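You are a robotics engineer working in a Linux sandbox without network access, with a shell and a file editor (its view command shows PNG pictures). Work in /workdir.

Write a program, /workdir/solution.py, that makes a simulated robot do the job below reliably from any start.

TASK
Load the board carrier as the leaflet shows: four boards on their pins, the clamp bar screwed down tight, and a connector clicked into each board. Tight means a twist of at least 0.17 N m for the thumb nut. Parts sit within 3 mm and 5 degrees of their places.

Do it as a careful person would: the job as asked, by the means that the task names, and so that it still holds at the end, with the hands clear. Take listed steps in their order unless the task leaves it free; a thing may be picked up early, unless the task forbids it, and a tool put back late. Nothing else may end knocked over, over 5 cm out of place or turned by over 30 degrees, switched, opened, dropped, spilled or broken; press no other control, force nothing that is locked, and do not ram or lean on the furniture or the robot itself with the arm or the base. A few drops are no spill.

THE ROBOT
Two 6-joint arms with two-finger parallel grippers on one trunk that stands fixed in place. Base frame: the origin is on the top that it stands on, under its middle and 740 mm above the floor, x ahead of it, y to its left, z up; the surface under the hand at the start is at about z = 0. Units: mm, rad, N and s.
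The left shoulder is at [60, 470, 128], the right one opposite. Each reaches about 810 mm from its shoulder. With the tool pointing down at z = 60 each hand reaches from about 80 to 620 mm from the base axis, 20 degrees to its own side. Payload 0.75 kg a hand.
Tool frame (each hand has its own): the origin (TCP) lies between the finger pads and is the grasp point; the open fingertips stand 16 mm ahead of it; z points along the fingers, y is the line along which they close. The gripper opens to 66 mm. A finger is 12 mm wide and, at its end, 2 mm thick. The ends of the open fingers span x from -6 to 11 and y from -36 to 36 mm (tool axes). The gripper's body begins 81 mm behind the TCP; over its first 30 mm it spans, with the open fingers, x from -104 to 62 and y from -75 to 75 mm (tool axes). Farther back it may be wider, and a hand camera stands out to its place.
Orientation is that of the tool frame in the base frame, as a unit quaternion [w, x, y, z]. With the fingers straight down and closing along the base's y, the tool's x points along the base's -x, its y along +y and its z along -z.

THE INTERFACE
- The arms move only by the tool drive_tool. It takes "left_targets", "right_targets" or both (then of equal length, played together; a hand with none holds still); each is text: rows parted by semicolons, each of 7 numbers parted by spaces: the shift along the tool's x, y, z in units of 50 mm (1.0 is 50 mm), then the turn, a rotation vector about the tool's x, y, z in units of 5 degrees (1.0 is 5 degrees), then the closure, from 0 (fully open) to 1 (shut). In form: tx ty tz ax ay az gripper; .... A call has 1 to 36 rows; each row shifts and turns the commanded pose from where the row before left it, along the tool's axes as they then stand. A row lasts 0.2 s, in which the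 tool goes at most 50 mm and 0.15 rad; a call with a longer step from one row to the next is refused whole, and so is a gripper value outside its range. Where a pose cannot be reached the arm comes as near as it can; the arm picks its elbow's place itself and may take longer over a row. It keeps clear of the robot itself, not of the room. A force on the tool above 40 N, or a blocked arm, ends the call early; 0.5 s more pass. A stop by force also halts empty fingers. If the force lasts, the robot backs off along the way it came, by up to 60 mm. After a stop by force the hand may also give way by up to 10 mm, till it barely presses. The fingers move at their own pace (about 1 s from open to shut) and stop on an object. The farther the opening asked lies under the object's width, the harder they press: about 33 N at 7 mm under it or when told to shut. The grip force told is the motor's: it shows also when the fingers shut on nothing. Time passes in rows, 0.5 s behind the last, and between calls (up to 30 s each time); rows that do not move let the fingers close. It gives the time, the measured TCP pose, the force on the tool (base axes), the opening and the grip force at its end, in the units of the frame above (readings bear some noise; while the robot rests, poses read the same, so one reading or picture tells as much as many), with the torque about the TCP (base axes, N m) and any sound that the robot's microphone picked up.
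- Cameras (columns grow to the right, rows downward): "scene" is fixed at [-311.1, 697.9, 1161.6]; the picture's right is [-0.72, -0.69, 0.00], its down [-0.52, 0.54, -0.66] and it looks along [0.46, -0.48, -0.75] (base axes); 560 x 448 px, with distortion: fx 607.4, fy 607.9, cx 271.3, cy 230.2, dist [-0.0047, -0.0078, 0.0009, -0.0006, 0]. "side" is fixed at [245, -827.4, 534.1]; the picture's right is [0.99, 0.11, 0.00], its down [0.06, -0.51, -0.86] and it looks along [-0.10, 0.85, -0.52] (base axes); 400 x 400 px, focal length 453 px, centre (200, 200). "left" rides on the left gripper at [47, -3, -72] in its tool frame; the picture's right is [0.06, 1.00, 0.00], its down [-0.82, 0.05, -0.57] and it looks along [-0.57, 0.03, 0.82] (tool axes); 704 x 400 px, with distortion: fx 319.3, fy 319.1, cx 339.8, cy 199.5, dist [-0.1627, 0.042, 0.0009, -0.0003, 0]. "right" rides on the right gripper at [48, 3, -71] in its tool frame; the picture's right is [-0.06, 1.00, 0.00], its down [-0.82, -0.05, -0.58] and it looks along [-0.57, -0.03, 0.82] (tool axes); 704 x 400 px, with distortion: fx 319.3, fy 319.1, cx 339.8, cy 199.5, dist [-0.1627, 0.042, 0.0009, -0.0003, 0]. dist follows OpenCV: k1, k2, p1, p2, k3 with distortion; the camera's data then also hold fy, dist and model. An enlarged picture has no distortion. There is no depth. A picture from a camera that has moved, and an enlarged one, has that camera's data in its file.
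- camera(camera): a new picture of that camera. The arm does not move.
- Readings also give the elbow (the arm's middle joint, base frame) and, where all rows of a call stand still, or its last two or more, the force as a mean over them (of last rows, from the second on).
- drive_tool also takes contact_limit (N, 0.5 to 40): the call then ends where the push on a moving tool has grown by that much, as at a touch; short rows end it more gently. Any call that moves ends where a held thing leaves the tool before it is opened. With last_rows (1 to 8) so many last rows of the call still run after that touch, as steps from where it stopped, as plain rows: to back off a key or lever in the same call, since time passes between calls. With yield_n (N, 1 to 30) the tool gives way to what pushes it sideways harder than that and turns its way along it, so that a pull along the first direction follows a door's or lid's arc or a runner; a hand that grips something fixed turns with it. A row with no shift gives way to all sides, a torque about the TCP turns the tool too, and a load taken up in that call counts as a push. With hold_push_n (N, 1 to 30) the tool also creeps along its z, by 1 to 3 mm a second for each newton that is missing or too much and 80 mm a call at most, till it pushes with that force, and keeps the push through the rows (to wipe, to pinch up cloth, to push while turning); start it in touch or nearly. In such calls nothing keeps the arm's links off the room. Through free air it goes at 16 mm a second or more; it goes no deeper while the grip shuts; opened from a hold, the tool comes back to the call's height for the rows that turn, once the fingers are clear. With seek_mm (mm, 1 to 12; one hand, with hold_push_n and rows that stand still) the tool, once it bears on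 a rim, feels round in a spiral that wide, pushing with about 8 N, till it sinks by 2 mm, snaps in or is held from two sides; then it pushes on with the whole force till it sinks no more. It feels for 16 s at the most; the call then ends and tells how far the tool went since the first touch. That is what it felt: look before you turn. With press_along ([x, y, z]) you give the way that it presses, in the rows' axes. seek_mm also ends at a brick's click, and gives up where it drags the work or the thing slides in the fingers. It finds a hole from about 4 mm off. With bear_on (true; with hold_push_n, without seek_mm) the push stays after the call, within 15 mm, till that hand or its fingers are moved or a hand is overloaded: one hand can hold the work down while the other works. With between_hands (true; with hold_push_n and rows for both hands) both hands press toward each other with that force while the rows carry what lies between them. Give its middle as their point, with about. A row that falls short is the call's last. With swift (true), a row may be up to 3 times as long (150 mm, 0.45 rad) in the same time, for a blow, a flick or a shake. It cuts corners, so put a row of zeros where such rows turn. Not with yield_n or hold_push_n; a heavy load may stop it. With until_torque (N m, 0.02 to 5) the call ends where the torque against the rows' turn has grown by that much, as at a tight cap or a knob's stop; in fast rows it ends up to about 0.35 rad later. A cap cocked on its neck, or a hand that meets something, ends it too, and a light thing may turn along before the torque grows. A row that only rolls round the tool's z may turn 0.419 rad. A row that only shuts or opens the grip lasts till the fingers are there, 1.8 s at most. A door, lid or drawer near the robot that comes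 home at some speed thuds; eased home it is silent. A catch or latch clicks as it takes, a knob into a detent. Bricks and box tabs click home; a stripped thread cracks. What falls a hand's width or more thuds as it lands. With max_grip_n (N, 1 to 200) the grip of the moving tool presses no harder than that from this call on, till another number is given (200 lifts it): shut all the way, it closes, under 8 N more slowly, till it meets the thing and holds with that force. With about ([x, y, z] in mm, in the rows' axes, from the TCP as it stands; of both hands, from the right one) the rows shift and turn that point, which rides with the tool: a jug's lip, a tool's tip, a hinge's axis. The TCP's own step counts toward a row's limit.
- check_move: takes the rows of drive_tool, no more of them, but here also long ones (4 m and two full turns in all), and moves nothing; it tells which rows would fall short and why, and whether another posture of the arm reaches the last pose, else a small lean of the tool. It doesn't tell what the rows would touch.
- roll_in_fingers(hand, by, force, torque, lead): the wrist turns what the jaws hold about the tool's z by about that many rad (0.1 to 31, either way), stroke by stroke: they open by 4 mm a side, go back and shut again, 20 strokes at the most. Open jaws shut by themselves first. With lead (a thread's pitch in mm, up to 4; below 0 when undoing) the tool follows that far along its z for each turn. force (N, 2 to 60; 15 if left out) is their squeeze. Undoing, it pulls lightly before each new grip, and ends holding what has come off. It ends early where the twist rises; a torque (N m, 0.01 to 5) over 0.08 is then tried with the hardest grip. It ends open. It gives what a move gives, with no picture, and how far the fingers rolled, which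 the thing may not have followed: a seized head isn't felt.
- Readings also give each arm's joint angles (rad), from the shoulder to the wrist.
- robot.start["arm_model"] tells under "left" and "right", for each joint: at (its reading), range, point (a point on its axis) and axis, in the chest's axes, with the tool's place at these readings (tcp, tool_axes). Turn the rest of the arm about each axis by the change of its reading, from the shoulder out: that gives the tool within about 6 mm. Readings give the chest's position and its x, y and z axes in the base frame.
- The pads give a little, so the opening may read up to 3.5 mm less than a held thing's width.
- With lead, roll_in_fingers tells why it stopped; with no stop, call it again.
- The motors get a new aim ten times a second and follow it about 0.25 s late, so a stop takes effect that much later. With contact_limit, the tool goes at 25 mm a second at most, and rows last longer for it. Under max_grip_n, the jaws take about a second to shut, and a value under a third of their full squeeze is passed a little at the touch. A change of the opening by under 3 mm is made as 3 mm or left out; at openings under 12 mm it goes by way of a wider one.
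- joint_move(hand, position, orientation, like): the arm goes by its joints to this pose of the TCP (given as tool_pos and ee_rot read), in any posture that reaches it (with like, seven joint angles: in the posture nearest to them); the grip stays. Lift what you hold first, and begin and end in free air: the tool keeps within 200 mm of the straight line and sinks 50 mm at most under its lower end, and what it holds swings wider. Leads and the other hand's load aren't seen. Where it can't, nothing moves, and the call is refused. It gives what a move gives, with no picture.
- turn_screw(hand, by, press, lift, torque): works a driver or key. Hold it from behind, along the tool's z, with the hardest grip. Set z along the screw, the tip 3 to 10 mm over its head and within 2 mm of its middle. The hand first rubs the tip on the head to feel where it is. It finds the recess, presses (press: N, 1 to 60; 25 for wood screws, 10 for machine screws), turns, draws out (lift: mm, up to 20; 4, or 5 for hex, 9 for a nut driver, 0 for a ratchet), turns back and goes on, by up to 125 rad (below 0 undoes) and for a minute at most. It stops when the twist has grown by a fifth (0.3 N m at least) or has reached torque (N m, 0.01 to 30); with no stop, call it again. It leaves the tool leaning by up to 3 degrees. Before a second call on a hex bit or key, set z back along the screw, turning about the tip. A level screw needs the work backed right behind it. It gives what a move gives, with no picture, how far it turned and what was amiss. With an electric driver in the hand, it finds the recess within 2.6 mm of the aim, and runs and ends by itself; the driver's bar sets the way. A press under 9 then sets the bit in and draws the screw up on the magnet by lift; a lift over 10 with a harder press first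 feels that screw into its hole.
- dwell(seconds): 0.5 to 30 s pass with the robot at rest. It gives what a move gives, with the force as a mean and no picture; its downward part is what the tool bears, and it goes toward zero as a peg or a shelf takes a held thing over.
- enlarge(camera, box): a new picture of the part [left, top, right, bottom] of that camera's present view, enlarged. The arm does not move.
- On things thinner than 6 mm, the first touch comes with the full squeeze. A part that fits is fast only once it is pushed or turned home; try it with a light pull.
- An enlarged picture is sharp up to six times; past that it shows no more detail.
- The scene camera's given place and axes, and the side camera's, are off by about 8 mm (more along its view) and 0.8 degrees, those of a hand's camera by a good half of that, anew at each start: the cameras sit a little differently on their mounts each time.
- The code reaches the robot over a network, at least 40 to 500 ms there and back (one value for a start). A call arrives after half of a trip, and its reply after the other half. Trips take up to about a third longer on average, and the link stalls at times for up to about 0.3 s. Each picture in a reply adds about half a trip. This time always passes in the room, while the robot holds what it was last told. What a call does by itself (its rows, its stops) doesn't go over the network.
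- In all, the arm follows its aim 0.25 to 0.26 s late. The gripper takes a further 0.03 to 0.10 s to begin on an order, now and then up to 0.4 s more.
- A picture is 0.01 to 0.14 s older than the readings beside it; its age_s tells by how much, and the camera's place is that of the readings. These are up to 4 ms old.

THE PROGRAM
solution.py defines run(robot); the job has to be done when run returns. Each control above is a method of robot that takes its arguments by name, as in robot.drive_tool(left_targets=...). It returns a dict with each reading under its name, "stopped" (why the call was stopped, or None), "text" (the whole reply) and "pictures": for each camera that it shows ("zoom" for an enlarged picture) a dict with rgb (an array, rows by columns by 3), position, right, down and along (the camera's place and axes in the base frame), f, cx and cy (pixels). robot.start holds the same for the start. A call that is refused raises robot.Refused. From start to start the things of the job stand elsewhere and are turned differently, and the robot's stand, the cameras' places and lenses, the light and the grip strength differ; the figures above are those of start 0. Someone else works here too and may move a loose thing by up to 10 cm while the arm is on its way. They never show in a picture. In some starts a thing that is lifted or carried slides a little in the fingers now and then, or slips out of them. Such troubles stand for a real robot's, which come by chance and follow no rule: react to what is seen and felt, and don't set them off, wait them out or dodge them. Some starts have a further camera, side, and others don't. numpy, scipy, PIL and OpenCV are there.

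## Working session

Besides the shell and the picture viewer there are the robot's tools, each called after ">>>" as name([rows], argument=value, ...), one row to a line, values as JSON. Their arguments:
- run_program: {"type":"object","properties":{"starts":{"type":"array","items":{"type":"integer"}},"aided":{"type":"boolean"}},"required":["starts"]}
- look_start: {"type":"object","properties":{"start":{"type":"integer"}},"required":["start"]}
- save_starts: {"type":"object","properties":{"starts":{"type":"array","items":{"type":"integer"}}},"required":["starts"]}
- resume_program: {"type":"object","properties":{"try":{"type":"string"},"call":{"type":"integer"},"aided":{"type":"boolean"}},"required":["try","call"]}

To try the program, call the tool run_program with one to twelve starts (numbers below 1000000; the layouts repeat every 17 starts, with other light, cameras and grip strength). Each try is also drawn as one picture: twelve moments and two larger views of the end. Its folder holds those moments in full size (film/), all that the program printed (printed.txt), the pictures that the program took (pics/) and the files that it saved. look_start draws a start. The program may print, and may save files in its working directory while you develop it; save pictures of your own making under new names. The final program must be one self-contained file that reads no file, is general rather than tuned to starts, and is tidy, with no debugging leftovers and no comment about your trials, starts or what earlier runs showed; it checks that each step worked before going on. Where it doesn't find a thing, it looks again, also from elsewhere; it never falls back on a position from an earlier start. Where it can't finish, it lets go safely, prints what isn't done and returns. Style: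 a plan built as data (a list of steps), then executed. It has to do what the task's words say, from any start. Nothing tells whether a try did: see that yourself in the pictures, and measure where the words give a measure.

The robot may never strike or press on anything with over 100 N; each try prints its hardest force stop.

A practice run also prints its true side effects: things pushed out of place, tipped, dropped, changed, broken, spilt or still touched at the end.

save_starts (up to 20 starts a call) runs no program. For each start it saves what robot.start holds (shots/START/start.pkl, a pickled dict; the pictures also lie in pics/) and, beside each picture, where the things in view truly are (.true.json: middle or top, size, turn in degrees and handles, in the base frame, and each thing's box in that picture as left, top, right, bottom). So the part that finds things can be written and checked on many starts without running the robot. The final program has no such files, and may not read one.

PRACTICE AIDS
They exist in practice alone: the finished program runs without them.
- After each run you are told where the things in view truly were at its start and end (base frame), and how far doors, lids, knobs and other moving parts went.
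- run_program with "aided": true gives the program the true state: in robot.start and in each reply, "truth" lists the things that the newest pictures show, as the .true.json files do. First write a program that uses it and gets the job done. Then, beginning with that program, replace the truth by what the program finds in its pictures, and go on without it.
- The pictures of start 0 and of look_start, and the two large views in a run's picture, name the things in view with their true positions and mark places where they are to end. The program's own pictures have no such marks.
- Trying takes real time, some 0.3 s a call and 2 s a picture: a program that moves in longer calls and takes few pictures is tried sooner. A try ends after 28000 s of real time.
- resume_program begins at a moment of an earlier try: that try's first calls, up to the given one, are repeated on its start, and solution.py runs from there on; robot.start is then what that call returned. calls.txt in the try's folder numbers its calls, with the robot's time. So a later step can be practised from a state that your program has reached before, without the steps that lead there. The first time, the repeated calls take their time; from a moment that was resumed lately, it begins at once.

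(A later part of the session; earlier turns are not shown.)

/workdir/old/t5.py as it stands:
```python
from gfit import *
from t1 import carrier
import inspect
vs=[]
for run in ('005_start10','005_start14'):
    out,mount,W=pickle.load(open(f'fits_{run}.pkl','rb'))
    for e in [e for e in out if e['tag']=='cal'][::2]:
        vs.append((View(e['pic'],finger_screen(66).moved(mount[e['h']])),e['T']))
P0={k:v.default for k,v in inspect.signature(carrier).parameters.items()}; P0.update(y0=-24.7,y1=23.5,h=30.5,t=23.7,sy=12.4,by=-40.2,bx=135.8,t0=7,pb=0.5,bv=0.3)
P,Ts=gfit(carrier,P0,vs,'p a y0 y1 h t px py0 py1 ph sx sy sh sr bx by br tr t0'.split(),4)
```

```bash
cd /workdir && cat src/h_map.py src/i_find.py src/j_plan.py
```

```text
# ---------------------------------------------------------------- a map of the bench, and patterns in it

CELL, MAP_X, MAP_Y = 2.0, (-20, 660), (-720, 720)


def map_points(cells, level=0.0):
    """Base-frame points of map cells given as (column, row)."""
    cells = np.asarray(cells, float)
    return np.stack([MAP_X[0] + CELL * cells[..., 1], MAP_Y[0] + CELL * cells[..., 0],
                     np.full(cells.shape[:-1], level)], -1)


def map_cells(points):
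    return (np.asarray(points, float)[..., 1::-1] - [MAP_Y[0], MAP_X[0]]) / CELL


def ramp(values, zero, one):
    return np.clip((values - zero) / (one - zero), 0, 1).astype(np.float32)


def best_apart(rated, count, mm):
    """The best of some (score, pose) pairs that lie at least so far from each other."""
    kept = []
    for score, T in sorted(rated, key=lambda item: -item[0]):
        if len(kept) < count and all(norm(apart(T, other)[:2]) > mm for _, other in kept):
            kept.append((score, T))
    return kept


class Map:
    """Pictures laid flat on a level over the bench, with colours taken against the bench's own blue.

    Glare hides dark and green things from some places only, so these count if any steep view shows them.
    """

    def __init__(self, views, level):
        points = map_points(np.dstack(np.meshgrid(*(np.arange((b - a) / CELL) for a, b in (MAP_Y, MAP_X)))), level)
        self.dark, self.green, self.pale, self.foreign, merit = np.zeros((5, *points.shape[:2]), np.float32)
        for view in views:
            coarse = view.shows(points[::3, ::3].reshape(-1, 3), 2.5).reshape(points[::3, ::3].shape[:2])
            shown = cv2.erode(coarse.astype(np.uint8), np.ones((3, 3), np.uint8)).repeat(3, 0).repeat(3, 1)
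            shown = shown[:len(points), :points.shape[1]] > 0
            tint = np.log(view.sample(view.rgb, view.project(points)) + 10)
            bare = shown & (tint[..., 2] - tint[..., 0] > 0.15) & (tint[..., 2] > 4.2)
            if bare.sum() < 200:
                continue
            red, green, blue = np.moveaxis(tint - np.median(tint[bare], 0), 2, 0)
            warm, dark = ramp(red - blue, 0.06, 0.22), ramp(green, -0.35, -0.8)
            distance = norm(points - view.eye, 2)
            steepness = shown * (view.eye[2] - level) / distance
            best = steepness / distance ** 2 > merit
            merit = np.maximum(merit, steepness / distance ** 2)
            self.pale[best], self.foreign[best] = (warm * (1 - dark))[best], np.maximum(warm, dark)[best]
            steep = ramp(steepness, 0.55, 0.7)
            self.dark = np.maximum(self.dark, steep * np.maximum(dark, warm * ramp(green, -0.05, -0.35)))
            self.green = np.maximum(self.green, steep * ramp(np.minimum(green - red + 0.3, green - blue), 0.1, 0.25)
                                    * ramp(green - (red + blue) / 2, 0.03, 0.12))
        self.shown = (merit > 0).astype(np.float32)

    def is_bare(self, place, mm):
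        """Whether the bench showed bare all round a place."""
        (left, top), (right, bottom) = (map_cells(place + side * mm).astype(int) for side in (-1, 1))
        return np.maximum(self.foreign, 1 - self.shown)[top:bottom, left:right].mean() < 0.04

    def matches(self, layer, rate, yaws, count, mm):
        """Poses where a pattern suits a layer best; rate judges it by the means over boxes in its own axes."""
        rated, stack = [], np.dstack([layer * self.shown, self.shown])
        for yaw in yaws:
            corners = apply(pose(yaw=-yaw), [[x, y, 0] for x in MAP_X for y in MAP_Y])
            frame = pose(yaw=yaw) @ pose(corners.min(0))
            origin, right, down = map_cells(apply(frame, CELL * np.array([[0, 0, 0], [1, 0, 0], [0, 1, 0]])))
            size = (np.ptp(corners, axis=0)[:2] / CELL).astype(int)
            flat = cv2.warpAffine(stack, np.c_[right - origin, down - origin, origin], size,
                                  flags=cv2.INTER_LINEAR | cv2.WARP_INVERSE_MAP)

            def mean(xs, ys, unseen=0.5):
                box = [max(1, round(np.ptp(span) / CELL)) for span in (xs, ys)]
                sums = cv2.blur(flat, box, borderType=cv2.BORDER_CONSTANT)
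                means = (sums[..., 0] + 0.03 * unseen) / (sums[..., 1] + 0.03)
                return np.roll(means, [-round(np.mean(span) / CELL) for span in (ys, xs)], (0, 1))

            score = rate(mean) * (flat[..., 1] > 0.5)
            for _ in range(count):
                row, column = np.unravel_index(score.argmax(), score.shape)
                rated.append((float(score[row, column]), frame @ pose((CELL * column, CELL * row, 0))))
                cv2.circle(score, (int(column), int(row)), int(mm / CELL), -1, -1)
        return best_apart(rated, count, mm)

    def carriers(self):
        """A dark frame with no dark round it."""
        def rate(mean):
            sides = [mean((-150, 150), s * np.array([34, 54])) - mean((-150, 150), s * np.array([58, 78]))
                     + mean(s * np.array([120, 148]), (-54, 54)) - mean(s * np.array([154, 178]), (-54, 54))
                     for s in (-1, 1)]
            return (sides[0] + sides[1] + np.minimum(*sides)) / 6
        return self.matches(self.dark, rate, range(0, 180, 5), 3, 80)

    def bars(self):
        """A long pale strip, paler than what lies on either side and beyond its ends."""
        def rate(mean):
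            ends = sum(mean(s * np.array([115, 143]), (-6, 6)) - np.maximum.reduce(
                [mean(s * np.array([120, 146]), (11, 21)), mean(s * np.array([120, 146]), (-21, -11)),
                 mean(s * np.array([151, 165]), (-8, 8))]) for s in (-1, 1))
            return (ends + 3 * mean((-143, 143), (-6, 6)) - 3 * np.minimum(
                mean((-143, 143), (24, 34)), mean((-143, 143), (-34, -24)))) / 5
        return self.matches(self.pale, rate, range(0, 180, 3), 3, 40)

    def leaflets(self):
        """The foot of a wide sheet, with bare bench before and beside it."""
        def rate(mean):
            foot = [mean((2, 24), span, 0.7) - mean((-20, -2), span, 0.2) for span in ((-205, -70), (-70, 70), (70, 205))]
            sides = sum(mean((4, 50), s * np.array([185, 208]), 0.7) - mean((4, 50), s * np.array([220, 245]), 0.2)
                        for s in (-1, 1))
            return (sum(foot) + sides + mean((20, 90), (-200, 200), 0.7)) / 6
        return self.matches(self.pale, rate, range(-24, 25, 2), 2, 380)

    def boards(self):
        """Green patches of a board's size."""
        def rate(mean):
            return 2 * mean((-26, 26), (-26, 26), 0) - 1.5 * mean((-38, 38), (-38, 38), 0)
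        return self.matches(self.green, rate, (0, 30, 60), 7, 45)

    def small_parts(self):
        """Spots of a nut's or a connector's size, with mostly bare bench round them."""
        def rate(mean):
            around = np.sort([mean(s * np.array([19, 27]), (-10, 10), 0.3) for s in (-1, 1)]
                             + [mean((-10, 10), s * np.array([19, 27]), 0.3) for s in (-1, 1)], 0)
            return mean((-8, 8), (-8, 8), 0) - 0.5 * around[2] - 0.3 * around[3] - 0.5 * around[1]
        return self.matches(self.foreign, rate, (0, 45), 20, 26)


# ---------------------------------------------------------------- finding the parts, and the arms' own errors

SURVEYS = (((170, 200, 0, 20), (215, 260, 0, 3), (265, 200, 0, -10), (310, 260, 0, -24), (230, 400, -90, 0)),
           ((240, 130, 60, 0), (300, 330, -150, 10), (300, 420, -30, -15), (190, 100, -50, -5)))


def survey(bench, round_number):
    """Pictures of the whole bench from high up, taken with shut fingers."""
    views = []
    for hand in bench.hands:
        side = np.sign(hand.linkage.base[1])
        hand.open_to(0)
        for x, y, yaw, pitch in SURVEYS[round_number % len(SURVEYS)]:
            try:
                bench.travel(hand, pointing((x, side * y, 320), side * yaw, pitch))
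                views.append(hand.snap())
            except NoWay:
                continue
        hand.open_to(FULL_OPENING)
        bench.travel(hand, bench.rest(hand))
    return views


def level_pose(T, level=0.0):
    return pose((T[0, 3], T[1, 3], level), yaw_of(T))


def calibrate(bench, sightings):
    """Choose the joints' offsets so that all pictures show the carrier in one place, flat on the bench.

    Gives how far each sighting then disagrees, in standard deviations.
    """
    def swing(point, mm, degrees):
        lever = np.block([[np.eye(3), np.cross(np.eye(3), point)], [np.zeros((3, 3)), np.eye(3)]])
        return lever @ np.diag(spread(mm, degrees) ** 2) @ lever.T

    measured = []
    for view, camera, (fit, _) in sightings:
        local = inverse(camera) @ fit.T
        noise = (np.linalg.inv(fit.information + np.eye(6) * 1e-3) + swing(inverse(local)[:3, 3], 0.7, 0.1)
                 + swing(25 * UP, 0.3, (0.6, 0.2, 0.1)))
        measured.append((view, local, np.linalg.inv(np.linalg.cholesky(noise))))

    def adopt(values):
        for hand, angles in zip(bench.hands, np.radians(values[:16]).reshape(2, 8)):
            hand.offsets, hand.skew = angles[:6], np.r_[angles[6:], 0]
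        bench.carrier.put(pose((*values[16:18], 0), values[18]))

    def misfit(values):
        adopt(values)
        return np.concatenate([weight @ untwist(inverse(bench.carrier.T) @ view.hand.forward(view.angles)
                                                @ view.hand.mount @ local) for view, local, weight in measured]
                              + [values[:16] / np.tile([0.8, 0.8, 0.8, 3, 3, 3, 0.5, 0.5], 2)])

    start = np.degrees([np.r_[hand.offsets, hand.skew[:2]] for hand in bench.hands]).ravel()
    best = least_squares(misfit, np.r_[start, bench.carrier.T[:2, 3], yaw_of(bench.carrier.T)], loss="soft_l1", f_scale=2)
    adopt(best.x)
    return np.abs(best.fun[:-16]).reshape(-1, 6).max(1)


def sight_carrier(bench, hand, swing, rough):
    """Look across the whole carrier and fit it both ways round; rough means that the hand's error is not known."""
    T = bench.carrier.T
    middle = apply(T, 25 * UP)
    slants = (32, 42, 22, 52) if swing else (22, 32, 42, 52)
    bench.visit(hand, bench.viewpoints(hand, middle, 360, hand.across(T) + swing, slants))
    view = hand.snap(bench.carrier.corners, 55 if rough else 20)
    yaws, heights = (range(-8, 9, 2), (0, -14, 14, -28, 28)) if rough else ((0, -2, 2, -4, 4), (0, -8, 8))
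    fits = []
    for flip in (0, 180):
        guesses = [pose((view.eye - middle) * mm / 360) @ turned(T, flip + yaw) for yaw in yaws for mm in heights]
        fits.append(bench.sight(view, bench.carrier, guesses, spread(30, 4), 60 if rough else 25, 1.8, None))
    return view, view.camera, fits


def calibrate_hand(bench, hand, sightings):
    """Add sightings of the carrier until four by this hand agree; says whether enough of them did."""
    def own():
        return sum(view.hand is hand for view, *_ in sightings)

    for attempt, swing in enumerate((0, 45, -45, 20, -20, 65, -65)):
        if own() == 4 or (attempt == 2 and not sightings):
            break
        try:
            view, camera, fits = sight_carrier(bench, hand, swing, own() == 0)
        except NoWay:
            continue
        if max(fit.found for fit in fits) > 0.5:
            sightings.append((view, camera, fits))
            if sum(fits[1].found - fits[0].found for *_, fits in sightings) > 0:
                bench.carrier.put(turned(bench.carrier.T, 180))
                for *_, fits in sightings:
                    fits.reverse()
            misfits = calibrate(bench, sightings)
            if misfits.max() > 4 and own() > 2:
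                sightings.pop(misfits.argmax())
                calibrate(bench, sightings)
    return own() >= 3


def find_carrier(bench, views):
    """Find the carrier, and from it the error of both arms."""
    leads = [(score, T, hand) for hand in bench.hands
             for score, T in Map([view for view in views if view.hand is hand], 20).carriers()]
    for _, T, first in sorted(leads, key=lambda lead: -lead[0])[:3]:
        bench.carrier.put(T)
        bench.things, sightings = [bench.carrier], []
        if all(calibrate_hand(bench, hand, sightings) for hand in (first, bench.other(first))):
            for view in views:
                view.hand.locate(view)
            return True
    bench.things = []
    return False


def follow_carrier(bench, views):
    """Find the carrier again, where it was or else where the pictures hint at it."""
    known = bench.carrier.T
    for T in [known] + [T for _, T in Map(views, 20).carriers()]:
        for hand in sorted(bench.hands, key=lambda hand: norm(T[:3, 3] - hand.linkage.base)):
            bench.carrier.put(level_pose(T))
            try:
                fit = max(sight_carrier(bench, hand, 0, True)[2], key=lambda fit: fit.found)
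            except NoWay:
                continue
            if fit.found > 0.5:
                bench.carrier.put(level_pose(fit.T))
                return True
    bench.carrier.put(known)
    return False


def find_leaflets(bench, views):
    feet = [T for score, T in Map(views, 0).leaflets() if score > 0.68]
    if feet:
        bench.leaflets = sum((leaflet_bulk(222).moved(T) for T in feet), Shape())


def is_white(view, thing):
    """Whether a connector's body is white; other plugs have the same shape."""
    pixels = view.project(apply(thing.T, [[[x, y, 14] for x in (3, 6, 9) for y in (-3, 0, 3)]]))
    colour = np.median(view.sample(view.rgb, pixels)[0], 0) + 5
    red, green, blue = np.log(colour / (np.median(view.rgb.reshape(-1, 3), 0) + 5))
    return 0.03 < red - blue < 0.65 and green > -0.15


def inspect(bench, lead, kinds):
    """Take a close look at a place; gives the part of one of the kinds that lies there, or None."""
    place, long = lead[:3, 3], BAR in kinds
    for hand in sorted(bench.hands, key=lambda hand: norm(place - hand.linkage.base)):
        try:
            bench.visit(hand, bench.viewpoints(hand, place + 10 * UP, 330 if long else 230,
                                               hand.across(lead) if long else None))
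            break
        except NoWay:
            continue
    else:
        return None
    things, reach = [Thing(kind, level_pose(lead, kind.level)) for kind in kinds], 35 if BOARD in kinds else 20
    view, rated = hand.snap(np.vstack([thing.corners for thing in things]), reach + 4), [(0, None)]
    for thing in things:
        yaws = {BAR: range(-4, 5), NUT: (0,)}.get(thing.kind, range(0, 360, 10))
        fit = bench.sight(view, thing, [turned(thing.T, yaw) for yaw in yaws], spread((reach, reach, 2), (0.7, 0.7, 8)),
                          reach, 0.8 if NUT in kinds else 1.2, keep=6)
        thing.put(level_pose(fit.T, thing.kind.level))
        if fit.found > 0.42 and fit.length > thing.kind.outline and (thing.kind is not CONNECTOR or is_white(view, thing)):
            rated.append((fit.found, thing))
    return max(rated, key=lambda item: item[0])[1]


NEEDED = {BOARD: 4, BAR: 1, NUT: 2, CONNECTOR: 4}


def missing(bench):
    return [kind for kind, count in NEEDED.items() if sum(thing.kind is kind for thing in bench.things) < count]


def find_parts(bench, views):
    """Follow up what the pictures hint at until no part is missing."""
    low, high = Map(views, 12), Map(views, 22)
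    bench.map = bench.map or low
    for kinds, leads, least in (((BOARD,), low.boards, 0.08), ((BAR,), high.bars, 0.6),
                                ((NUT, CONNECTOR), low.small_parts, 0.5)):
        for score, lead in leads() if set(kinds) & set(missing(bench)) else ():
            if score > least and set(kinds) & set(missing(bench)) and bench.is_free(lead[:3, 3], 10):
                thing = inspect(bench, lead, kinds)
                if thing and thing.kind in missing(bench) and bench.is_free(thing.T[:3, 3], 4):
                    bench.things.append(thing)


def take_stock(bench):
    """Find the carrier and, afresh, all parts that are not on it; what one round of pictures misses, the next may show."""
    bench.things = [thing for thing in bench.things if thing is bench.carrier or thing.parent]
    bench.map = None
    for round_number in range(len(SURVEYS)):
        views = survey(bench, round_number)
        if bench.map is None:
            if not (follow_carrier if bench.things else find_carrier)(bench, views):
                continue
            find_leaflets(bench, views)
        find_parts(bench, views)
        if not missing(bench):
            break
    if bench.map is None:
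        raise Setback("the carrier was not found")
    print('missing', [kind.name for kind in missing(bench)])  # DEV


# ---------------------------------------------------------------- choosing a hand and a hold

class Seat:
    """Where a part is to go: a pose on another part, or on the bench."""

    def __init__(self, parent, local, upright=False):
        self.parent, self.local, self.upright = parent, local, upright

    @property
    def T(self):
        return self.local if self.parent is None else self.parent.T @ self.local


class Hold:
    """The tool's pose in a part's frame, and the width between the pads."""

    def __init__(self, grip, flip, lean):
        point, axis, self.width, depth = grip
        self.local, self.lean = pointing((0, 0, 0), flip + 90 * (axis == 0), lean), lean
        self.local[:3, 3] = point - depth * self.local[:3, 2]


class Move:
    """One way to carry a part to a seat: which hand, how it holds, and how the part is turned at either end."""

    def __init__(self, price, hand, hold, pick_turn, seat_turn):
        self.price, self.hand, self.hold, self.pick_turn, self.seat_turn = price, hand, hold, pick_turn, seat_turn


def widest_opening(bench, room, T, width):
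    """The opening round a part that leaves the most to spare on both sides of the fingers, and that margin."""
    options = []
    for spare in (8, 5, 3):
        opening = min(width + 2 * spare, FULL_OPENING)
        options.append((min((opening - width) / 2, room.gap(bench.gripper(opening)[1], T, spare)), opening))
        if options[-1][0] >= spare:
            break
    return max(options)[::-1]


def strain(bench, hand, room, T, width):
    """How awkward it is for a hand to hold a part at this tool pose; infinite where it cannot."""
    angles = hand.solve(T, 0.4)
    if angles is None or hand.solve(raised(T, 45), 0.25) is None or apply(T, (0, 0, 16))[2] < 1.5:
        return np.inf
    margin = widest_opening(bench, room, T, width)[1]
    if margin < 1.2 or room.gap(bench.gripper(width)[1], raised(T, 35), 3) < 3:
        return np.inf
    stretch = max(0.0, 0.95 - (angles[2] - hand.linkage.crook))
    return 6 * stretch ** 2 + 2 * max(0.0, 1 - margin / 4) + 3 * max(0.0, abs(angles[5]) - 2.5) + max(0.0, 0.7 - angles[4])


def moves(bench, thing, start, seat):
    """The ways to carry a part from a pose to a seat, the best first."""
    kind, room, found = thing.kind, bench.room([thing]), []
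    for hand, (index, grip), flip in itertools.product(bench.hands, enumerate(kind.grips), (0, 180)):
        for lean in (0,) if seat.upright else (0, 12, -12, 24, -24):
            hold = Hold(grip, flip, lean)
            price = 0.05 * abs(lean) + 0.3 * index + 0.2 * (flip > 0)
            if (found and price > min(move.price for move in found) + 1) or (flip and 180 in kind.turns):
                continue
            ends = []
            for T in (seat.T, start):
                ends.append(min((strain(bench, hand, room, T @ pose(yaw=turn) @ hold.local, hold.width), turn)
                                for turn in kind.turns))
                if ends[-1][0] == np.inf:
                    break
            else:
                found.append(Move(price + ends[0][0] + ends[1][0], hand, hold, ends[1][1], ends[0][1]))
    return sorted(found, key=lambda move: move.price)


def occupant(bench, kind, seat):
    """The part of that kind that sits in a seat, or None."""
    return next((thing for thing in bench.things if thing.kind is kind and thing.parent is seat.parent
                 and norm(apart(thing.T, seat.T)[:2]) < 15), None)


def stopovers(bench, thing, seat):
    """Places where one hand may leave a part for the other: free pads for a board, else bare bench."""
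    if thing.kind is BOARD:
        pads = [Seat(bench.carrier, pose((x, 0, PAD_TOP))) for x in PADS]
        return [pad for pad in pads if not occupant(bench, BOARD, pad) and norm(apart(pad.T, seat.T)[:2]) > 15]
    places = [np.array([x, y, 0.0]) for x in range(110, 400, 20) for y in range(-160, 161, 20)]
    places.sort(key=lambda place: max(norm(place - hand.linkage.base) for hand in bench.hands))
    places = best_apart([(-k, pose(place)) for k, place in enumerate(places)
                         if bench.map.is_bare(place, 28) and bench.is_free(place, 45)], 5, 50)
    return [Seat(None, turned(T, yaw_of(seat.T))) for _, T in places]


def next_leg(bench, kind, seat):
    """The part to take for a seat, the seat that it goes to next, and the move that takes it there."""
    spares = sorted((thing for thing in bench.things if thing.kind is kind and not thing.fitted),
                    key=lambda thing: norm(apart(thing.T, seat.T)[:2]))
    if not spares:
        raise Setback(f"no {kind.name} was found")
    options = [(move.price + 0.4 * rank, thing, seat, move) for rank, thing in enumerate(spares)
               for move in moves(bench, thing, thing.T, seat)[:1]]
    for thing in spares:
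        if any(option[0] < 4.5 for option in options):
            break
        for stop in stopovers(bench, thing, seat):
            first = moves(bench, thing, thing.T, stop)
            second = first and moves(bench, thing, stop.T, seat)
            if second:
                options.append((3 + first[0].price + second[0].price, thing, stop, first[0]))
    if not options:
        raise NoWay(f"neither hand can take a {kind.name} to its place")
    return min(options, key=lambda option: option[0])[1:]
```

```bash
cd /workdir && cat src/k_skills.py src/l_nuts.py src/z_run.py
```

```text
# ---------------------------------------------------------------- looking at parts

def seen(fit, thing, least=0.35):
    if fit.found < least or fit.length < 0.3 * min(thing.kind.outline, 500):
        raise Setback(f"the {thing.kind.name} is not seen where it should be")
    return fit.T


def see_resting(bench, view, thing, reach, least=0.35):
    """Bring the pose of a part that is not in a hand up to date from a picture."""
    yaws = (0,) if reach < 4 or thing.kind in (NUT, BAR, CARRIER) else (0, -4, 4)
    T = thing.T if thing.askew else level_pose(thing.T, 0 if thing.kind is CARRIER else thing.T[2, 3])
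    guesses = [raised(turned(T, yaw), mm) for yaw in yaws for mm in (0, -2, 2)]
    lean = 4 if thing.askew else 0.4
    fit = bench.sight(view, thing, guesses, spread((reach, reach, 2.5), (lean, lean, 3)), reach, 0.6 if reach >= 4 else 0.3)
    thing.put(seen(fit, thing, least), thing.parent)


def see_held(bench, view, thing, loosely):
    """Find how a part sits in the fingers; it may have slid, or swung about the line between the pads."""
    T = view.tool @ thing.local
    swings = ((0, -2, 2, -4, 4) if thing.kind is BAR else (0, -5, 5, -10, 10)) if loosely else (0,)
    pivot = view.tool @ pose((0, 0, 10))
    guesses = [pivot @ pose(turn=spin([0, np.radians(swing), 0])) @ inverse(pivot) @ T for swing in swings]
    doubt = spread((2, 0.7, 2), (1.5, 4, 2)) * (1 if loosely else 0.5)
    across = thing.local[:3, :3].T ** 2
    doubt = np.sqrt(np.r_[across @ doubt[:3] ** 2, across @ doubt[3:] ** 2])
    fit = bench.sight(view, thing, guesses, doubt, 5 if loosely else 2, 0.4 if loosely else 0.3, None)
    thing.local = inverse(view.tool) @ seen(fit, thing)


def see_seat(bench, view, seat, reach):
    """Measure the carrier and then, for a socket, its board within the play of the pins."""
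    if seat.parent:
        see_resting(bench, view, bench.carrier, reach)
        if seat.parent.kind is BOARD:
            board = seat.parent
            fit = bench.sight(view, board, [board.T], spread((0.3, 0.3, 0.1), (0.1, 0.1, 0.5)), 0.5, 0.3, keep=1)
            if fit.found > 0.5 and norm(apart(board.T, fit.T)[:3]) < 0.8:
                board.put(fit.T, bench.carrier)


def seat_surroundings(thing, seat):
    if thing.kind is BAR and seat.parent:
        return np.vstack([thing.corners, seat.parent.corners])
    wide = {BOARD: 50, CONNECTOR: 36}.get(thing.kind, 40)
    return np.vstack([thing.corners, apply(seat.T, block((-wide, wide), (-wide, wide), (-3, 0)))])


def is_holding(hand, width):
    return hand.closure == 1 and width - 4.5 < hand.opening < width + 2


def check_grip(hand, thing, width):
    if not is_holding(hand, width):
        raise Setback(f"the {thing.kind.name} is not in the {hand.name} hand")


def look_at_seat(bench, thing, seat, move, loosely, reach=3):
    """Measure a held part and its seat in one picture."""
    check_grip(move.hand, thing, move.hold.width)
    view = move.hand.snap(seat_surroundings(thing, seat), 4)
    see_held(bench, view, thing, loosely)
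    see_seat(bench, view, seat, reach)


def post_lookout(bench, hand):
    """Bring the free hand to where its camera looks across an end of the carrier; gives that end, or None."""
    T = bench.carrier.T
    end = min((apply(T, (x, y, STUD_TOP)) for x, y in STUDS), key=lambda end: norm(end - hand.linkage.base))
    for distance in (230, 300):
        try:
            bench.visit(hand, bench.viewpoints(hand, end, distance, hand.across(pose(end, yaw_of(T))), (42, 30, 52), True), True)
            return end
        except NoWay:
            continue
    return None


def look_across_bar(bench, bar, lookout, end):
    """The hand's own camera looks along the bar and judges that way badly; the other one sets it right."""
    carrier = bench.carrier
    view = lookout.snap(end + block((-70, 70), (-70, 70), (-60, 10)))
    own, holder, shift = carrier.T, bar.parent, 0.0
    bar.put(bar.T, carrier)
    with contextlib.suppress(Setback):
        see_resting(bench, view, carrier, 9)
        fit = bench.sight(view, bar, [bar.T], spread((5, 0.4, 1.5), (1, 0.7, 0.2)), 7, 0.4)
        shift = apply(inverse(bar.T), seen(fit, bar)[:3, 3])[0]
    print('      lookout shift', round(shift, 2))  # DEV
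    carrier.put(own)
    bar.put(bar.T @ pose((shift, 0, 0)), holder)


# ---------------------------------------------------------------- picking up and putting down

def pick(bench, thing, move):
    hand, hold = move.hand, move.hold

    def goal():
        return thing.T @ pose(yaw=move.pick_turn) @ hold.local

    opening, margin = widest_opening(bench, bench.room([thing]), goal(), hold.width)
    hand.open_to(max(opening, 40))
    bench.travel(hand, raised(goal(), 45))
    view = hand.snap(thing.corners, 14)
    if thing.parent:
        see_resting(bench, view, bench.carrier, 12)
    see_resting(bench, view, thing, 3 if thing.parent else 12, 0.42)
    hand.open_to(opening)
    hand.glide(raised(goal(), 20), 2, 3)
    see_resting(bench, hand.snap(thing.corners, 4), thing, 3)
    if not hand.glide(goal(), np.clip(0.4 * margin, 0.8, 1.2), 1.2):
        raise Setback(f"the {hand.name} hand did not get round the {thing.kind.name}")
    hand.open_to(0)
    check_grip(hand, thing, hold.width)
    origin = thing.T @ pose(yaw=move.pick_turn)
    move.origin, thing.move, thing.askew = Seat(None, origin), move, False
    thing.put(origin, hand)
    hand.rise(35)
    check_grip(hand, thing, hold.width)


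def height_over(thing, seat):
    return thing.T[2, 3] - seat.T[2, 3]


def hover(thing, seat, height):
    """The tool pose that holds a part so far above where it meets its seat."""
    return raised(seat.T, thing.kind.entry * bool(seat.parent) + height) @ inverse(thing.local)


def lower(hand, thing, seat):
    """Let a part down in short steps, keeping it over its seat, till it bears on something."""
    hand.step_to(raised(seat.T, height_over(thing, seat) - 2) @ inverse(thing.local), 0)
    pushed = 0.0
    while pushed < 16 and (pushed < 2 or hand.push < 6.5) and height_over(thing, seat) > -4:
        height = height_over(thing, seat)
        step = 2.5 if height > thing.kind.entry - 2 or thing.kind is NUT else np.clip(0.7 * height + 1, 2, 7)
        hand.shift(np.r_[apart(thing.T, seat.T)[:2] * (0.4 if pushed < 1 else 0), -step], 1.3)
        sunk = height - height_over(thing, seat)
        pushed = pushed + step - sunk if sunk < 0.4 * step else 0.0
        tell(hand, f'lower {step:.1f}', thing, seat)  # DEV


def sway(hand, bar, seat):
    """With one end of the bar on its stud, swing the other one to and fro till it drops as well."""
    side, start = seat.T[:3, 1], bar.T
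    for way, mm in ((1, 1.2), (-1, 1.2), (1, 2.8), (-1, 2.8)):
        for _ in range(9):
            gone = apart(start, bar.T)[:3]
            if gone[2] < -3:
                return
            if way * gone @ side > mm:
                break
            hand.shift(2.5 * way * side, 0.8)
            tell(hand, f'sway {way}', bar, seat)  # DEV


def feel_in(hand, thing, seat):
    """Let a part down and, where it stands on a rim, feel for the way in; the bar may have to find each stud."""
    lower(hand, thing, seat)
    for attempt in range(0 if seat.parent is None else 5 if thing.kind is BAR else 1):
        height = height_over(thing, seat)
        tell(hand, 'stands', thing, seat)  # DEV
        if height < thing.kind.lodged:
            return
        if attempt % 2 and height < 0.75 * thing.kind.entry:
            sway(hand, thing, seat)
        else:
            hand.seek()
        tell(hand, 'sought', thing, seat)  # DEV
        if thing.kind is BAR and height_over(thing, seat) < height - 2:
            lower(hand, thing, seat)


def lodge(bench, thing, seat, move):
    """Carry a held part to its seat and let it down; after a miss, lift it, look again and try afresh."""
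    hand, kind, lookout = move.hand, thing.kind, bench.other(move.hand)
    bench.travel(hand, hover(thing, seat, 21 + kind.sag))
    look_at_seat(bench, thing, seat, move, True, 12)
    end = post_lookout(bench, lookout) if kind is BAR and seat.parent else None
    for _ in range(5):
        hand.glide(hover(thing, seat, 10), 1.5, 3)
        look_at_seat(bench, thing, seat, move, False)
        if end is not None:
            look_across_bar(bench, thing, lookout, end)
        if kind is BAR and ERR: thing.local = thing.local @ ERR.pop(0)  # DEV
        hand.glide(hover(thing, seat, 4 if kind is BAR else 2.5), 0.9 if seat.parent else 3, 1.5,
                   apply(thing.local, kind.bulk.corners), 7)
        tell(hand, 'lined', thing, seat)  # DEV
        feel_in(hand, thing, seat)
        if seat.parent and kind is not BAR:
            look_at_seat(bench, thing, seat, move, True)
            tell(hand, 'looked', thing, seat)  # DEV
        if seat.parent is None or height_over(thing, seat) < kind.lodged:
            return
        hand.rise(kind.entry + 12 + kind.sag / 2 - height_over(thing, seat))
        look_at_seat(bench, thing, seat, move, True)
    raise Setback(f"the {kind.name} does not go into its place")


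def click_in(hand):
    """Push a connector on till it is heard to go home."""
    for newtons in (20, 25, 30):
        if not hand.clicks:
            hand.press(newtons)
            tell(hand, f'press {newtons}')  # DEV
    if not hand.clicks:
        raise Setback("the connector did not click")


def start_thread(hand):
    """Give a nut a first turn on its stud, as far as the wrist has room."""
    hand.ease()
    hand.roll(np.clip(WRIST_RANGE - hand.wound, 0, 1.6))


def let_go(bench, thing, seat, move):
    hand = move.hand
    hand.ease()
    hand.open_to(widest_opening(bench, bench.room([thing]), hand.T, move.hold.width)[0])
    thing.put(raised(seat.T, height_over(thing, seat)) if thing.kind is NUT and seat.parent else seat.T, seat.parent)
    hand.rise(38)


def check_seated(bench, thing, seat, hand):
    """Look at a part that was let go; if it is not in its seat it counts as a loose one again."""
    view = hand.snap(seat_surroundings(thing, seat), 4)
    try:
        see_seat(bench, view, seat, 4)
        see_resting(bench, view, thing, 4 if seat.parent else 8)
        miss = apart(seat.T, thing.T)
        tell(hand, 'seated', thing, seat)  # DEV
        if seat.parent and (norm(miss[:2]) > (4 if thing.kind is BAR else 1.5) or miss[2] > thing.kind.lodged):
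            raise Setback(f"the {thing.kind.name} does not sit in its place")
    except Setback:
        thing.put(thing.T)
        raise
    if seat.parent:
        thing.put(raised(seat.T, miss[2]) if thing.kind is NUT else seat.T, seat.parent)


def install(bench, kind, seat):
    """Bring a part of that kind into its seat, by way of the other hand if need be."""
    for _ in range(4):
        if occupant(bench, kind, seat):
            occupant(bench, kind, seat).fitted = True
            return
        thing, stop, move = next_leg(bench, kind, seat)
        print('==', kind.name, move.hand.name, move.hold.width, move.hold.lean, round(move.price, 1), stop is seat, bench.robot.n)  # DEV
        pick(bench, thing, move)
        move.hand.clicks, target = 0, Seat(stop.parent, stop.local @ pose(yaw=move.seat_turn))
        lodge(bench, thing, target, move)
        if stop is seat and kind is CONNECTOR:
            click_in(move.hand)
        if stop is seat and kind is NUT:
            start_thread(move.hand)
        let_go(bench, thing, target, move)
        check_seated(bench, thing, target, move.hand)
    raise Setback(f"the {kind.name} did not get to its place")


# ---------------------------------------------------------------- screwing a nut down

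TIGHT, WELL_TIGHT, WRIST_FRICTION = 0.17, 0.25, 0.03
PITCH, NUT_HOME, NUT_WIDTH, NUT_GRIP_HEIGHT = 1.0, SPACER_TOP + 8, 24, 20.5


def stroke_room(bench, hand, place):
    """The widest sweep of an upright tool over a place: the yaw at which it starts, and its length in rad."""
    angles = hand.solve(pointing(place, hand.bearing(place)), 0.4)
    if angles is None:
        return 0.0, 0.0
    room = Bulk(bench.robot_bulk + bench.leaflets)
    yaws = hand.bearing(place) + np.degrees(hand.linkage.sense * angles[5] - WRIST_RANGE * np.linspace(-1, 1, 27))
    free = [room.gap(bench.gripper(36)[1], pointing(place, yaw), 12) >= 12 for yaw in yaws]
    runs = [[yaw for yaw, _ in run] for ok, run in itertools.groupby(zip(yaws, free), lambda pair: pair[1]) if ok]
    best = max(runs, key=len, default=[0.0])
    return best[0], np.radians(best[0] - best[-1])


def see_nut(bench, hand, nut, seat):
    """Measure the carrier and how high a nut stands on its stud."""
    view = hand.snap(seat_surroundings(nut, seat), 4)
    see_resting(bench, view, bench.carrier, 12)
    guesses = [raised(seat.T, mm) for mm in (-1.5, 1, 3.5, 6)]
    fit = bench.sight(view, nut, guesses, spread((0.5, 0.5, 3), 0.5), 1.5, 0.3)
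    nut.put(raised(seat.T, apart(seat.T, seen(fit, nut))[2]), bench.carrier)


def reach_nut(bench, nut, seat):
    """Put open fingers round a nut on its stud; gives the hand and the angles between which its wrist may turn."""
    place = apply(nut.T, NUT_GRIP_HEIGHT * UP)
    options = [(hand, *stroke_room(bench, hand, place)) for hand in bench.hands]
    options = [option for option in options if option[2] > 1.2]
    if not options:
        raise NoWay("neither hand has room to turn the nut")
    hand, yaw, sweep = max(options, key=lambda option: option[2] - norm(place - option[0].linkage.base) / 50)
    hand.open_to(44)
    bench.travel(hand, pointing(place + 35 * UP, yaw))
    see_nut(bench, hand, nut, seat)
    hand.open_to(36)
    hand.glide(pointing(apply(nut.T, NUT_GRIP_HEIGHT * UP), yaw), 1.2)
    hand.step_to(hand.T, 0)
    return hand, hand.wound, hand.wound + sweep


def take_nut(hand, nut, start, off_centre):
    """Roll the open fingers back, centre them and shut them; the pads' middle lies a little along the tool's x."""
    if hand.closure == 1:
        hand.ease()
        hand.open_to(36)
        hand.roll(start - hand.wound)
        hand.renew_aim()
    upright = pointing((0, 0, 0), attitude(hand.T)[1])[:3, :3]
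    for _ in range(6):
        miss = apply(nut.T, 9 * UP) - apply(hand.T, (off_centre, 0, NUT_GRIP_HEIGHT - 9))
        miss[2] *= not -3 < miss[2] < 1.5 + nut.T[2, 3] - NUT_HOME
        if norm(miss) < 1.2:
            break
        if norm(miss) > 10:
            raise Setback("the fingers are off the nut")
        hand.step_to(pose(hand.T[:3, 3] + miss, turn=upright))
    tell(hand, f'take {miss}')  # DEV
    hand.open_to(0)
    check_grip(hand, nut, NUT_WIDTH)


def leave_nut(bench, hand, nut, seat):
    hand.roll(-0.04)
    hand.ease()
    hand.open_to(40)
    hand.rise(35)
    see_nut(bench, hand, nut, seat)


def stroke(bench, hand, nut, angle, step=0.41):
    """Turn a held nut while it runs freely; says whether it met resistance."""
    sunk = hand.roll(angle, step, until_torque=0.12) / 2 / np.pi * PITCH
    nut.put(raised(nut.T, -min(sunk, max(0.0, nut.T[2, 3] - NUT_HOME))), bench.carrier)
    tell(hand, f'stroke {sunk:.2f} {nut.T[2, 3]:.1f} {truenut(bench, nut)}')  # DEV
    return bool(hand.reply["stopped"]) or hand.torque > 0.14


def run_down(bench, seat):
    """Run a nut down till it is just over the bar; one that is tightened alone would lift the bar's other end."""
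    nut = occupant(bench, NUT, seat)
    hand, start, end = reach_nut(bench, nut, seat)
    while height_over(nut, seat) > 0.6:
        take_nut(hand, nut, start, 0.5)
        if stroke(bench, hand, nut, min(end - start, (height_over(nut, seat) - 0.3) / PITCH * 2 * np.pi)):
            break
    leave_nut(bench, hand, nut, seat)
    tell(hand, f'nut at {nut.T[2, 3]:.1f}')  # DEV
    if height_over(nut, seat) > 2.5:
        raise Setback("the nut does not run down its stud")


def nip_up(bench, hand, nut):
    """Turn a held nut on in short rolls, unless the pads begin to slide off it; gives the highest twist that held."""
    gripped, twists = hand.T, [0.0, 0.0]
    while len(twists) < 11 and min(twists[-2:]) < WELL_TIGHT and norm(apart(gripped, hand.T)[:2]) < 2:
        hand.roll(0.15)
        twists.append(hand.torque - WRIST_FRICTION)
        tell(hand, f'nip {twists[-1]:.2f} {truenut(bench, nut)}')  # DEV
    return max(map(min, twists, twists[1:]))


def tighten(bench, seat):
    """Turn a nut on till the twist is well over what is asked, or as high as the pads hold on several grips."""
    nut = occupant(bench, NUT, seat)
    hand, start, end = reach_nut(bench, nut, seat)
    reached, resists = [0.0], False
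    for _ in range(14):
        take_nut(hand, nut, start, 2.0 if resists else 0.5)
        if resists:
            reached.append(nip_up(bench, hand, nut))
            resists = reached[-1] > 0.08
        else:
            resists = stroke(bench, hand, nut, end - start, 0.16)
        if max(reached) >= WELL_TIGHT or sum(twist >= TIGHT for twist in reached) == 4:
            break
    leave_nut(bench, hand, nut, seat)
    tell(hand, f'nut at {nut.T[2, 3]:.1f} twist {np.round(reached, 2)}')  # DEV
    if max(reached) < TIGHT or height_over(nut, seat) > 2:
        raise Setback("the nut is not screwed down tight")


# ---------------------------------------------------------------- the plan

def get_ready(bench):
    park(bench)
    for hand in bench.hands:
        hand.find_mount([hand.plain, hand.snap()])


def park(bench):
    for hand in sorted(bench.hands, key=lambda hand: abs(hand.T[1, 3])):
        bench.travel(hand, bench.rest(hand))


def plug_in(bench, pad):
    install(bench, CONNECTOR, Seat(occupant(bench, BOARD, pad), pose(SOCKET)))


def loading_plan(bench):
    """The leaflet's steps as (title, action, arguments). Near pads stay free longest, as places to hand a board over."""
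    boards = [thing.T[:3, 3] for thing in bench.things if thing.kind is BOARD] or [np.zeros(3)]
    pads = sorted(((number, Seat(bench.carrier, pose((x, 0, PAD_TOP)))) for number, x in enumerate(PADS, 1)),
                  key=lambda pad: -norm(pad[1].T[:3, 3] - np.mean(boards, 0)))
    studs = [(number, Seat(bench.carrier, pose((x, y, BAR_LEVEL + 10)), True)) for number, (x, y) in enumerate(STUDS, 1)]
    plan = [(f"board {number} on its pins", install, BOARD, pad) for number, pad in pads]
    plan += [("clamp bar on the studs", install, BAR, Seat(bench.carrier, pose((0, STUDS[0][1], BAR_LEVEL))))]
    for number, stud in studs:
        plan += [(f"thumb nut {number} on its stud", install, NUT, stud), (f"thumb nut {number} run down", run_down, stud)]
    plan += [(f"thumb nut {number} tight", tighten, stud) for number, stud in studs[::-1]]
    plan += [(f"connector clicked into board {number}", plug_in, pad) for number, pad in pads]
    return plan + [("hands clear", park)]


def free_hand(bench, hand):
    """Leave a hand empty and above the work; a part that it still holds goes back where it was taken from."""
    thing = bench.load(hand)
    hand.ease()
    if thing and is_holding(hand, thing.move.hold.width):
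        hand.rise(35)
        lodge(bench, thing, thing.move.origin, thing.move)
        let_go(bench, thing, thing.move.origin, thing.move)
        return
    if thing:
        bench.things.remove(thing)
    if hand.T[2, 3] < 130:
        hand.open_to(min(hand.opening + 12, FULL_OPENING))
        hand.rise(40)


def recover(bench):
    for hand in bench.hands:
        free_hand(bench, hand)
    take_stock(bench)


def carry_out(bench, plan, prepare_retry):
    """Work through a plan, with a few tries at each step; gives the titles of the steps that are not done."""
    for index, (title, action, *arguments) in enumerate(plan):
        for attempt in range(4):
            try:
                if attempt:
                    prepare_retry(bench)
                ck(bench.robot, title, bench, plan[index:])  # DEV
                action(bench, *arguments)
                print(f"done: {title}")
                break
            except (Setback, bench.robot.Refused) as setback:
                print(f"setback at '{title}': {setback}")
                trouble(bench)  # DEV
        else:
            return [step[0] for step in plan[index:]]
    return []


def give_up(bench):
    """Let go of everything as gently as may be, and take the hands away."""
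    for hand in bench.hands:
        try:
            free_hand(bench, hand)
        except (Setback, bench.robot.Refused):
            hand.shift(-max(hand.T[2, 3] - 15, 1) * UP, contact_limit=6)
            hand.open_to(min(hand.opening + 12, FULL_OPENING))
            hand.rise(60)
    park(bench)


def run(robot):
    bench = Bench(robot)
    undone = carry_out(bench, [("cameras checked", get_ready), ("carrier and parts found", take_stock)], park)
    plan = loading_plan(bench)
    undone = undone + [step[0] for step in plan] if undone else carry_out(bench, plan, recover)
    if undone:
        try:
            give_up(bench)
        except (Setback, robot.Refused) as setback:
            print(f"setback while letting go: {setback}")
        print("NOT DONE: " + "; ".join(undone))
```

```bash
cd /workdir && cat dev.py lg.sh ed.py t5.py solution.py; ls runs | tail -30
```

```text
import sys,json,glob,pickle,os,time
def loadsrc(names,g):
    for n in names: exec(compile(open(n).read(),n,'exec'),g)
loadsrc(sorted(glob.glob('/workdir/src/*.py')),globals())
from tile import tile
np.set_printoptions(precision=2,suppress=True,linewidth=200)
DEG=np.array([1,1,1,57.3,57.3,57.3])
def loadpic(f):
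    d=json.load(open(f[:-4]+'.json')); d['rgb']=cv2.imread(f)[:,:,::-1].copy(); return d
def draw(view,items,scale=1,gain=1.0,im=None,first=0):
    if im is None:
        im=(255*np.clip(view.rgb[:,:,::-1]/255,0,1)**(1/gain)).astype(np.uint8).copy()
        if scale!=1: im=cv2.resize(im,None,fx=scale,fy=scale,interpolation=cv2.INTER_CUBIC)
    for k,(shape,T) in enumerate(items):
        rows=view.edges(shape,T)
        if len(rows)==0: continue
        px=view.project(apply(T,rows[:,:3]))
        for p in (px+0.5)*scale-0.5:
            x,y=int(round(p[0])),int(round(p[1]))
            im[max(y,0):y+2,max(x,0):x+2]=[(0,0,255),(0,255,0),(255,0,255),(0,255,255)][(k+first)%4]
    return im
LOG=[]
def watch(save=True,quiet=False):
    """log every sight() with an overlay"""
    old=Bench.sight
    def sight(self,view,thing,guesses,*a,**k):
        t=time.time(); fit=old(self,view,thing,guesses,*a,**k); n=len(LOG); LOG.append(n)
        who=sys._getframe(1).f_code.co_name
        if not hasattr(view,'n'): view.n=n; view.im=None; view.k=0
        if not quiet: print(f"{n:3d} {who[:9]} {view.hand.name[0]} {thing.kind.name[:5]} f={fit.found:.2f} L={fit.length:.0f} at {fit.T[:3,3].round(1)} yaw {yaw_of(fit.T):.1f} tilt {tilt_of(fit.T):.1f} d {(apart(guesses[0],fit.T)*DEG).round(1)} {time.time()-t:.1f}s")
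        if save:
            os.makedirs('o',exist_ok=True)
            view.im=draw(view,[(thing.kind.shape,fit.T)],im=view.im,first=view.k); view.k+=1
            cv2.imwrite(f'o/{view.n:03d}.jpg',view.im)
            d=dict(view.__dict__,rgb=cv2.imencode('.png',view.rgb.astype(np.uint8))[1],tone=None,maps={},hand=view.hand.name,im=None,screen=view.screen.solids,fingers=None)
            pickle.dump(dict(view=d,kind=thing.kind.name,T=fit.T,found=fit.found,guesses=guesses,a=a,k=k,who=who),open(f'o/{n:03d}.pkl','wb'))
        return fit
    Bench.sight=sight
def reload_sight(f):
    D=pickle.load(open(f,'rb')); v=View.__new__(View); v.__dict__.update(D['view'])
    v.rgb=cv2.imdecode(v.rgb,1).astype(np.float32); v.tone=cv2.GaussianBlur(np.sqrt(v.rgb+12)*16,(0,0),0.7); v.screen=Shape(v.screen,step=1000)
    D['view']=v; D['kind']={k.name:k for k in (CARRIER,BOARD,BAR,NUT,CONNECTOR)}[D['kind']]
    return D
def compare(b,robot):
    tr={}
    for t in ALLTRUTH: tr[(t['name'],tuple(np.round(t['centre'])))]=t
    for th in b.things:
        c=[t for t in tr.values() if th.kind.name in t['name'] and 'rest' not in t['name'] and 'leaflet' not in t['name'] and (th.kind is CARRIER)==('carrier' in t['name'])]
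        if c:
            t=min(c,key=lambda t:norm(th.T[:2,3]-t['centre'][:2])); print('  vs truth',th.kind.name,(th.T[:2,3]-t['centre'][:2]).round(1),round(wrap(yaw_of(th.T)-t['yaw']),1))
ALLTRUTH=[]
class Spy:
    """robot wrapper: keeps truth and logs notable replies"""
    def __init__(s,robot,verbose=False):
        s.r=robot; s.start=robot.start; s.Refused=robot.Refused; s.n=0; s.verbose=verbose; s.truth=robot.start.get('truth',[]); ALLTRUTH.extend(s.truth)
    def __getattr__(s,name):
        def call(**k):
            s.n+=1
            r=getattr(s.r,name)(**k)
            if 'truth' in r: s.truth=r['truth']; ALLTRUTH.extend(s.truth)
            opts={a:v for a,v in k.items() if 'targets' not in a and a!='press_along'}
            if r.get('stopped') or s.verbose or name in('roll_in_fingers','dwell') or (name=='drive_tool' and opts) or 'sound' in r:
                print(f'   [{s.n}] {name} {opts} stopped={r.get("stopped")}',{a:v for a,v in r.items() if a not in('text','truth','pictures','stopped') and not a.startswith(('left_','right_','chest')) and 'joints allow' not in a})
            return r
        return call

KINDS={k.name:k for k in (CARRIER,BOARD,BAR,NUT,CONNECTOR)}
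class _P(pickle.Pickler):
    def persistent_id(s,o):
        if isinstance(o,Kind): return o.name
        if isinstance(o,Spy): return 'robot'
class _U(pickle.Unpickler):
    def persistent_load(s,i): return s.robot if i=='robot' else KINDS[i]
def ck(robot,tag,*state):
    """checkpoint for resume_program"""
    os.makedirs('ck',exist_ok=True); _P(open(f'ck/{robot.n}.pkl','wb')).dump(state); print('CK',robot.n,tag)
def unck(robot,run,n):
    u=_U(open(f'/workdir/runs/{run}/ck/{n}.pkl','rb')); u.robot=robot; robot.n=n; return u.load()
def tell(hand,tag,thing=None,seat=None):
    r=hand.reply; h=hand.name
    print('     ',tag,'t',r.get('t'),(apart(seat.T,thing.T)*DEG).round(2) if thing else hand.T[:3,3],'F',r[h+'_wrist_force'],'M',r[h+'_wrist_torque'],'open',hand.opening)
def trouble(bench):
    import traceback; print('   TRACE',' < '.join(f'{f.name}:{f.lineno}' for f in traceback.extract_tb(sys.exc_info()[2])[::-1]))
    bench.robot.camera(camera='scene'); print('   TRUTH',[(t['name'][-9:],t['centre'],t['yaw'],t['foot_top_z']) for t in bench.robot.truth if 'leaflet' not in t['name']])
def full(robot):
    sys.stdout=open('log.txt','w',buffering=1); t=time.time(); watch(); run(Spy(robot)); print('WALL',time.time()-t)
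def again(robot,name,n):
    sys.stdout=open('log.txt','w',buffering=1); t=time.time(); watch(); b,plan=unck(Spy(robot),name,n)
    print(carry_out(b,plan,recover)); print('WALL',time.time()-t)
def truenut(bench,nut):
    c=[t for t in bench.robot.truth if 'thumb' in t['name'] and norm(nut.T[:2,3]-t['centre'][:2])<30]
    return (c[0]['yaw'],c[0]['foot_top_z'][0]) if c else None
ERR=[]
#!/bin/bash
# short log: lg.sh RUNDIR
grep -vE "^ *[0-9]+ (see_|inspect|sight_|look_)|lower|^CK|until_torque|take \[|stroke |nip " runs/$1/log.txt | sed -E 's/ M \[[^]]*\]//; s/ +/ /g' | cut -c1-${2:-170}
def sub(p,*pairs):
    p='/workdir/src/'+p; s=open(p).read()
    for a,b in pairs:
        assert s.count(a)==1,(p,a,s.count(a))
        s=s.replace(a,b)
    open(p,'w').write(s)
from off import *
KN={'board carrier':CARRIER,'sensor board':BOARD,'clamp bar':BAR,'thumb nut':NUT,'sensor connector':CONNECTOR}
LEAF={0:(559,0,0),8:(618,-116,0)}
def mk(i):
    class R: start=pickle.load(open(f'shots/{i}/start.pkl','rb'))
    b=Bench(R); tr=truth(i); feet=[]; occ=[]
    for t in tr:
        T=pose((*t['centre'][:2],0),t['yaw'])
        if t['name'] in KN:
            k=KN[t['name']]; th=Thing(k,raised(T,k.level)); b.things.append(th)
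            if k is CARRIER: b.carrier=th
        if 'leaflet' in t['name']: feet.append(turned(T,90)@pose((-96,0,0)))
        occ.append((T,np.array(t['size'][:2])/2))
    if i in LEAF: feet.append(pose(LEAF[i])@pose((-96,0,0)))
    b.leaflets=sum((leaflet_bulk(222).moved(T) for T in feet),Shape())
    class M:
        def is_bare(s,p,mm): return all(np.any(np.abs(apply(inverse(T),p)[:2])>h+mm) for T,h in occ)
    b.map=M(); return b
if __name__=='__main__':
  for i in range(17):
    b=mk(i); t=time.time(); out=[]; of=lambda k:[x for x in b.things if x.kind is k and x.parent is None]
    n=[len(of(k)) for k in (BOARD,BAR,NUT,CONNECTOR)]
    def do(k,seat):
        if not of(k): out.append('none'); return
        th=min(of(k),key=lambda x:norm(apart(x.T,seat.T)[:2]))
        s=k.name[:3]
        for _ in range(3):
            try: st,m=next_leg(b,th,seat)
            except NoWay: s+=':NOWAY'; th.put(seat.T,seat.parent); break
            s+=f':{m.hand.name[0]}{m.hold.width}/{m.hold.lean}/{m.price:.1f}'; th.put(st.T,st.parent)
            if st is seat: break
        out.append(s); return th
    bs=[do(BOARD,s) for s in sorted([Seat(b.carrier,pose((x,0,PAD_TOP))) for x in PADS],key=lambda s:s.T[1,3])]
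    do(BAR,Seat(b.carrier,pose((0,12,42))))
    for x,y in STUDS: do(NUT,Seat(b.carrier,pose((x,y,52)),True))
    for bd in bs:
        if bd: do(CONNECTOR,Seat(bd,pose(SOCKET)))
    print(i,n,' '.join(out),round(time.time()-t))
import sys; sys.path.insert(0,'/workdir'); import x_bar
def run(robot): x_bar.go(robot,'029_start36',243,[(0,1.5,0.65),(0,-1.5,0.65),(0,1.5,-0.65),(0,-1.8,-0.8),(-2,-1.5,0),(0,0,1.1),(3.5,0,0),(0,2,0.9)])
016_start29
017_start18
017_start22
018_start18
018_start22
019_start22
020_start22
021_start22
022_start22
023_start22
024_start22
025_start22
026_start18
026_start22
027_start22
028_start22
029_start18
029_start36
029_start37
029_start38
030_start38
030_start39
030_start40
030_start41
031_start36
031_start38
032_start36
032_start38
033_start36
034_start36
```

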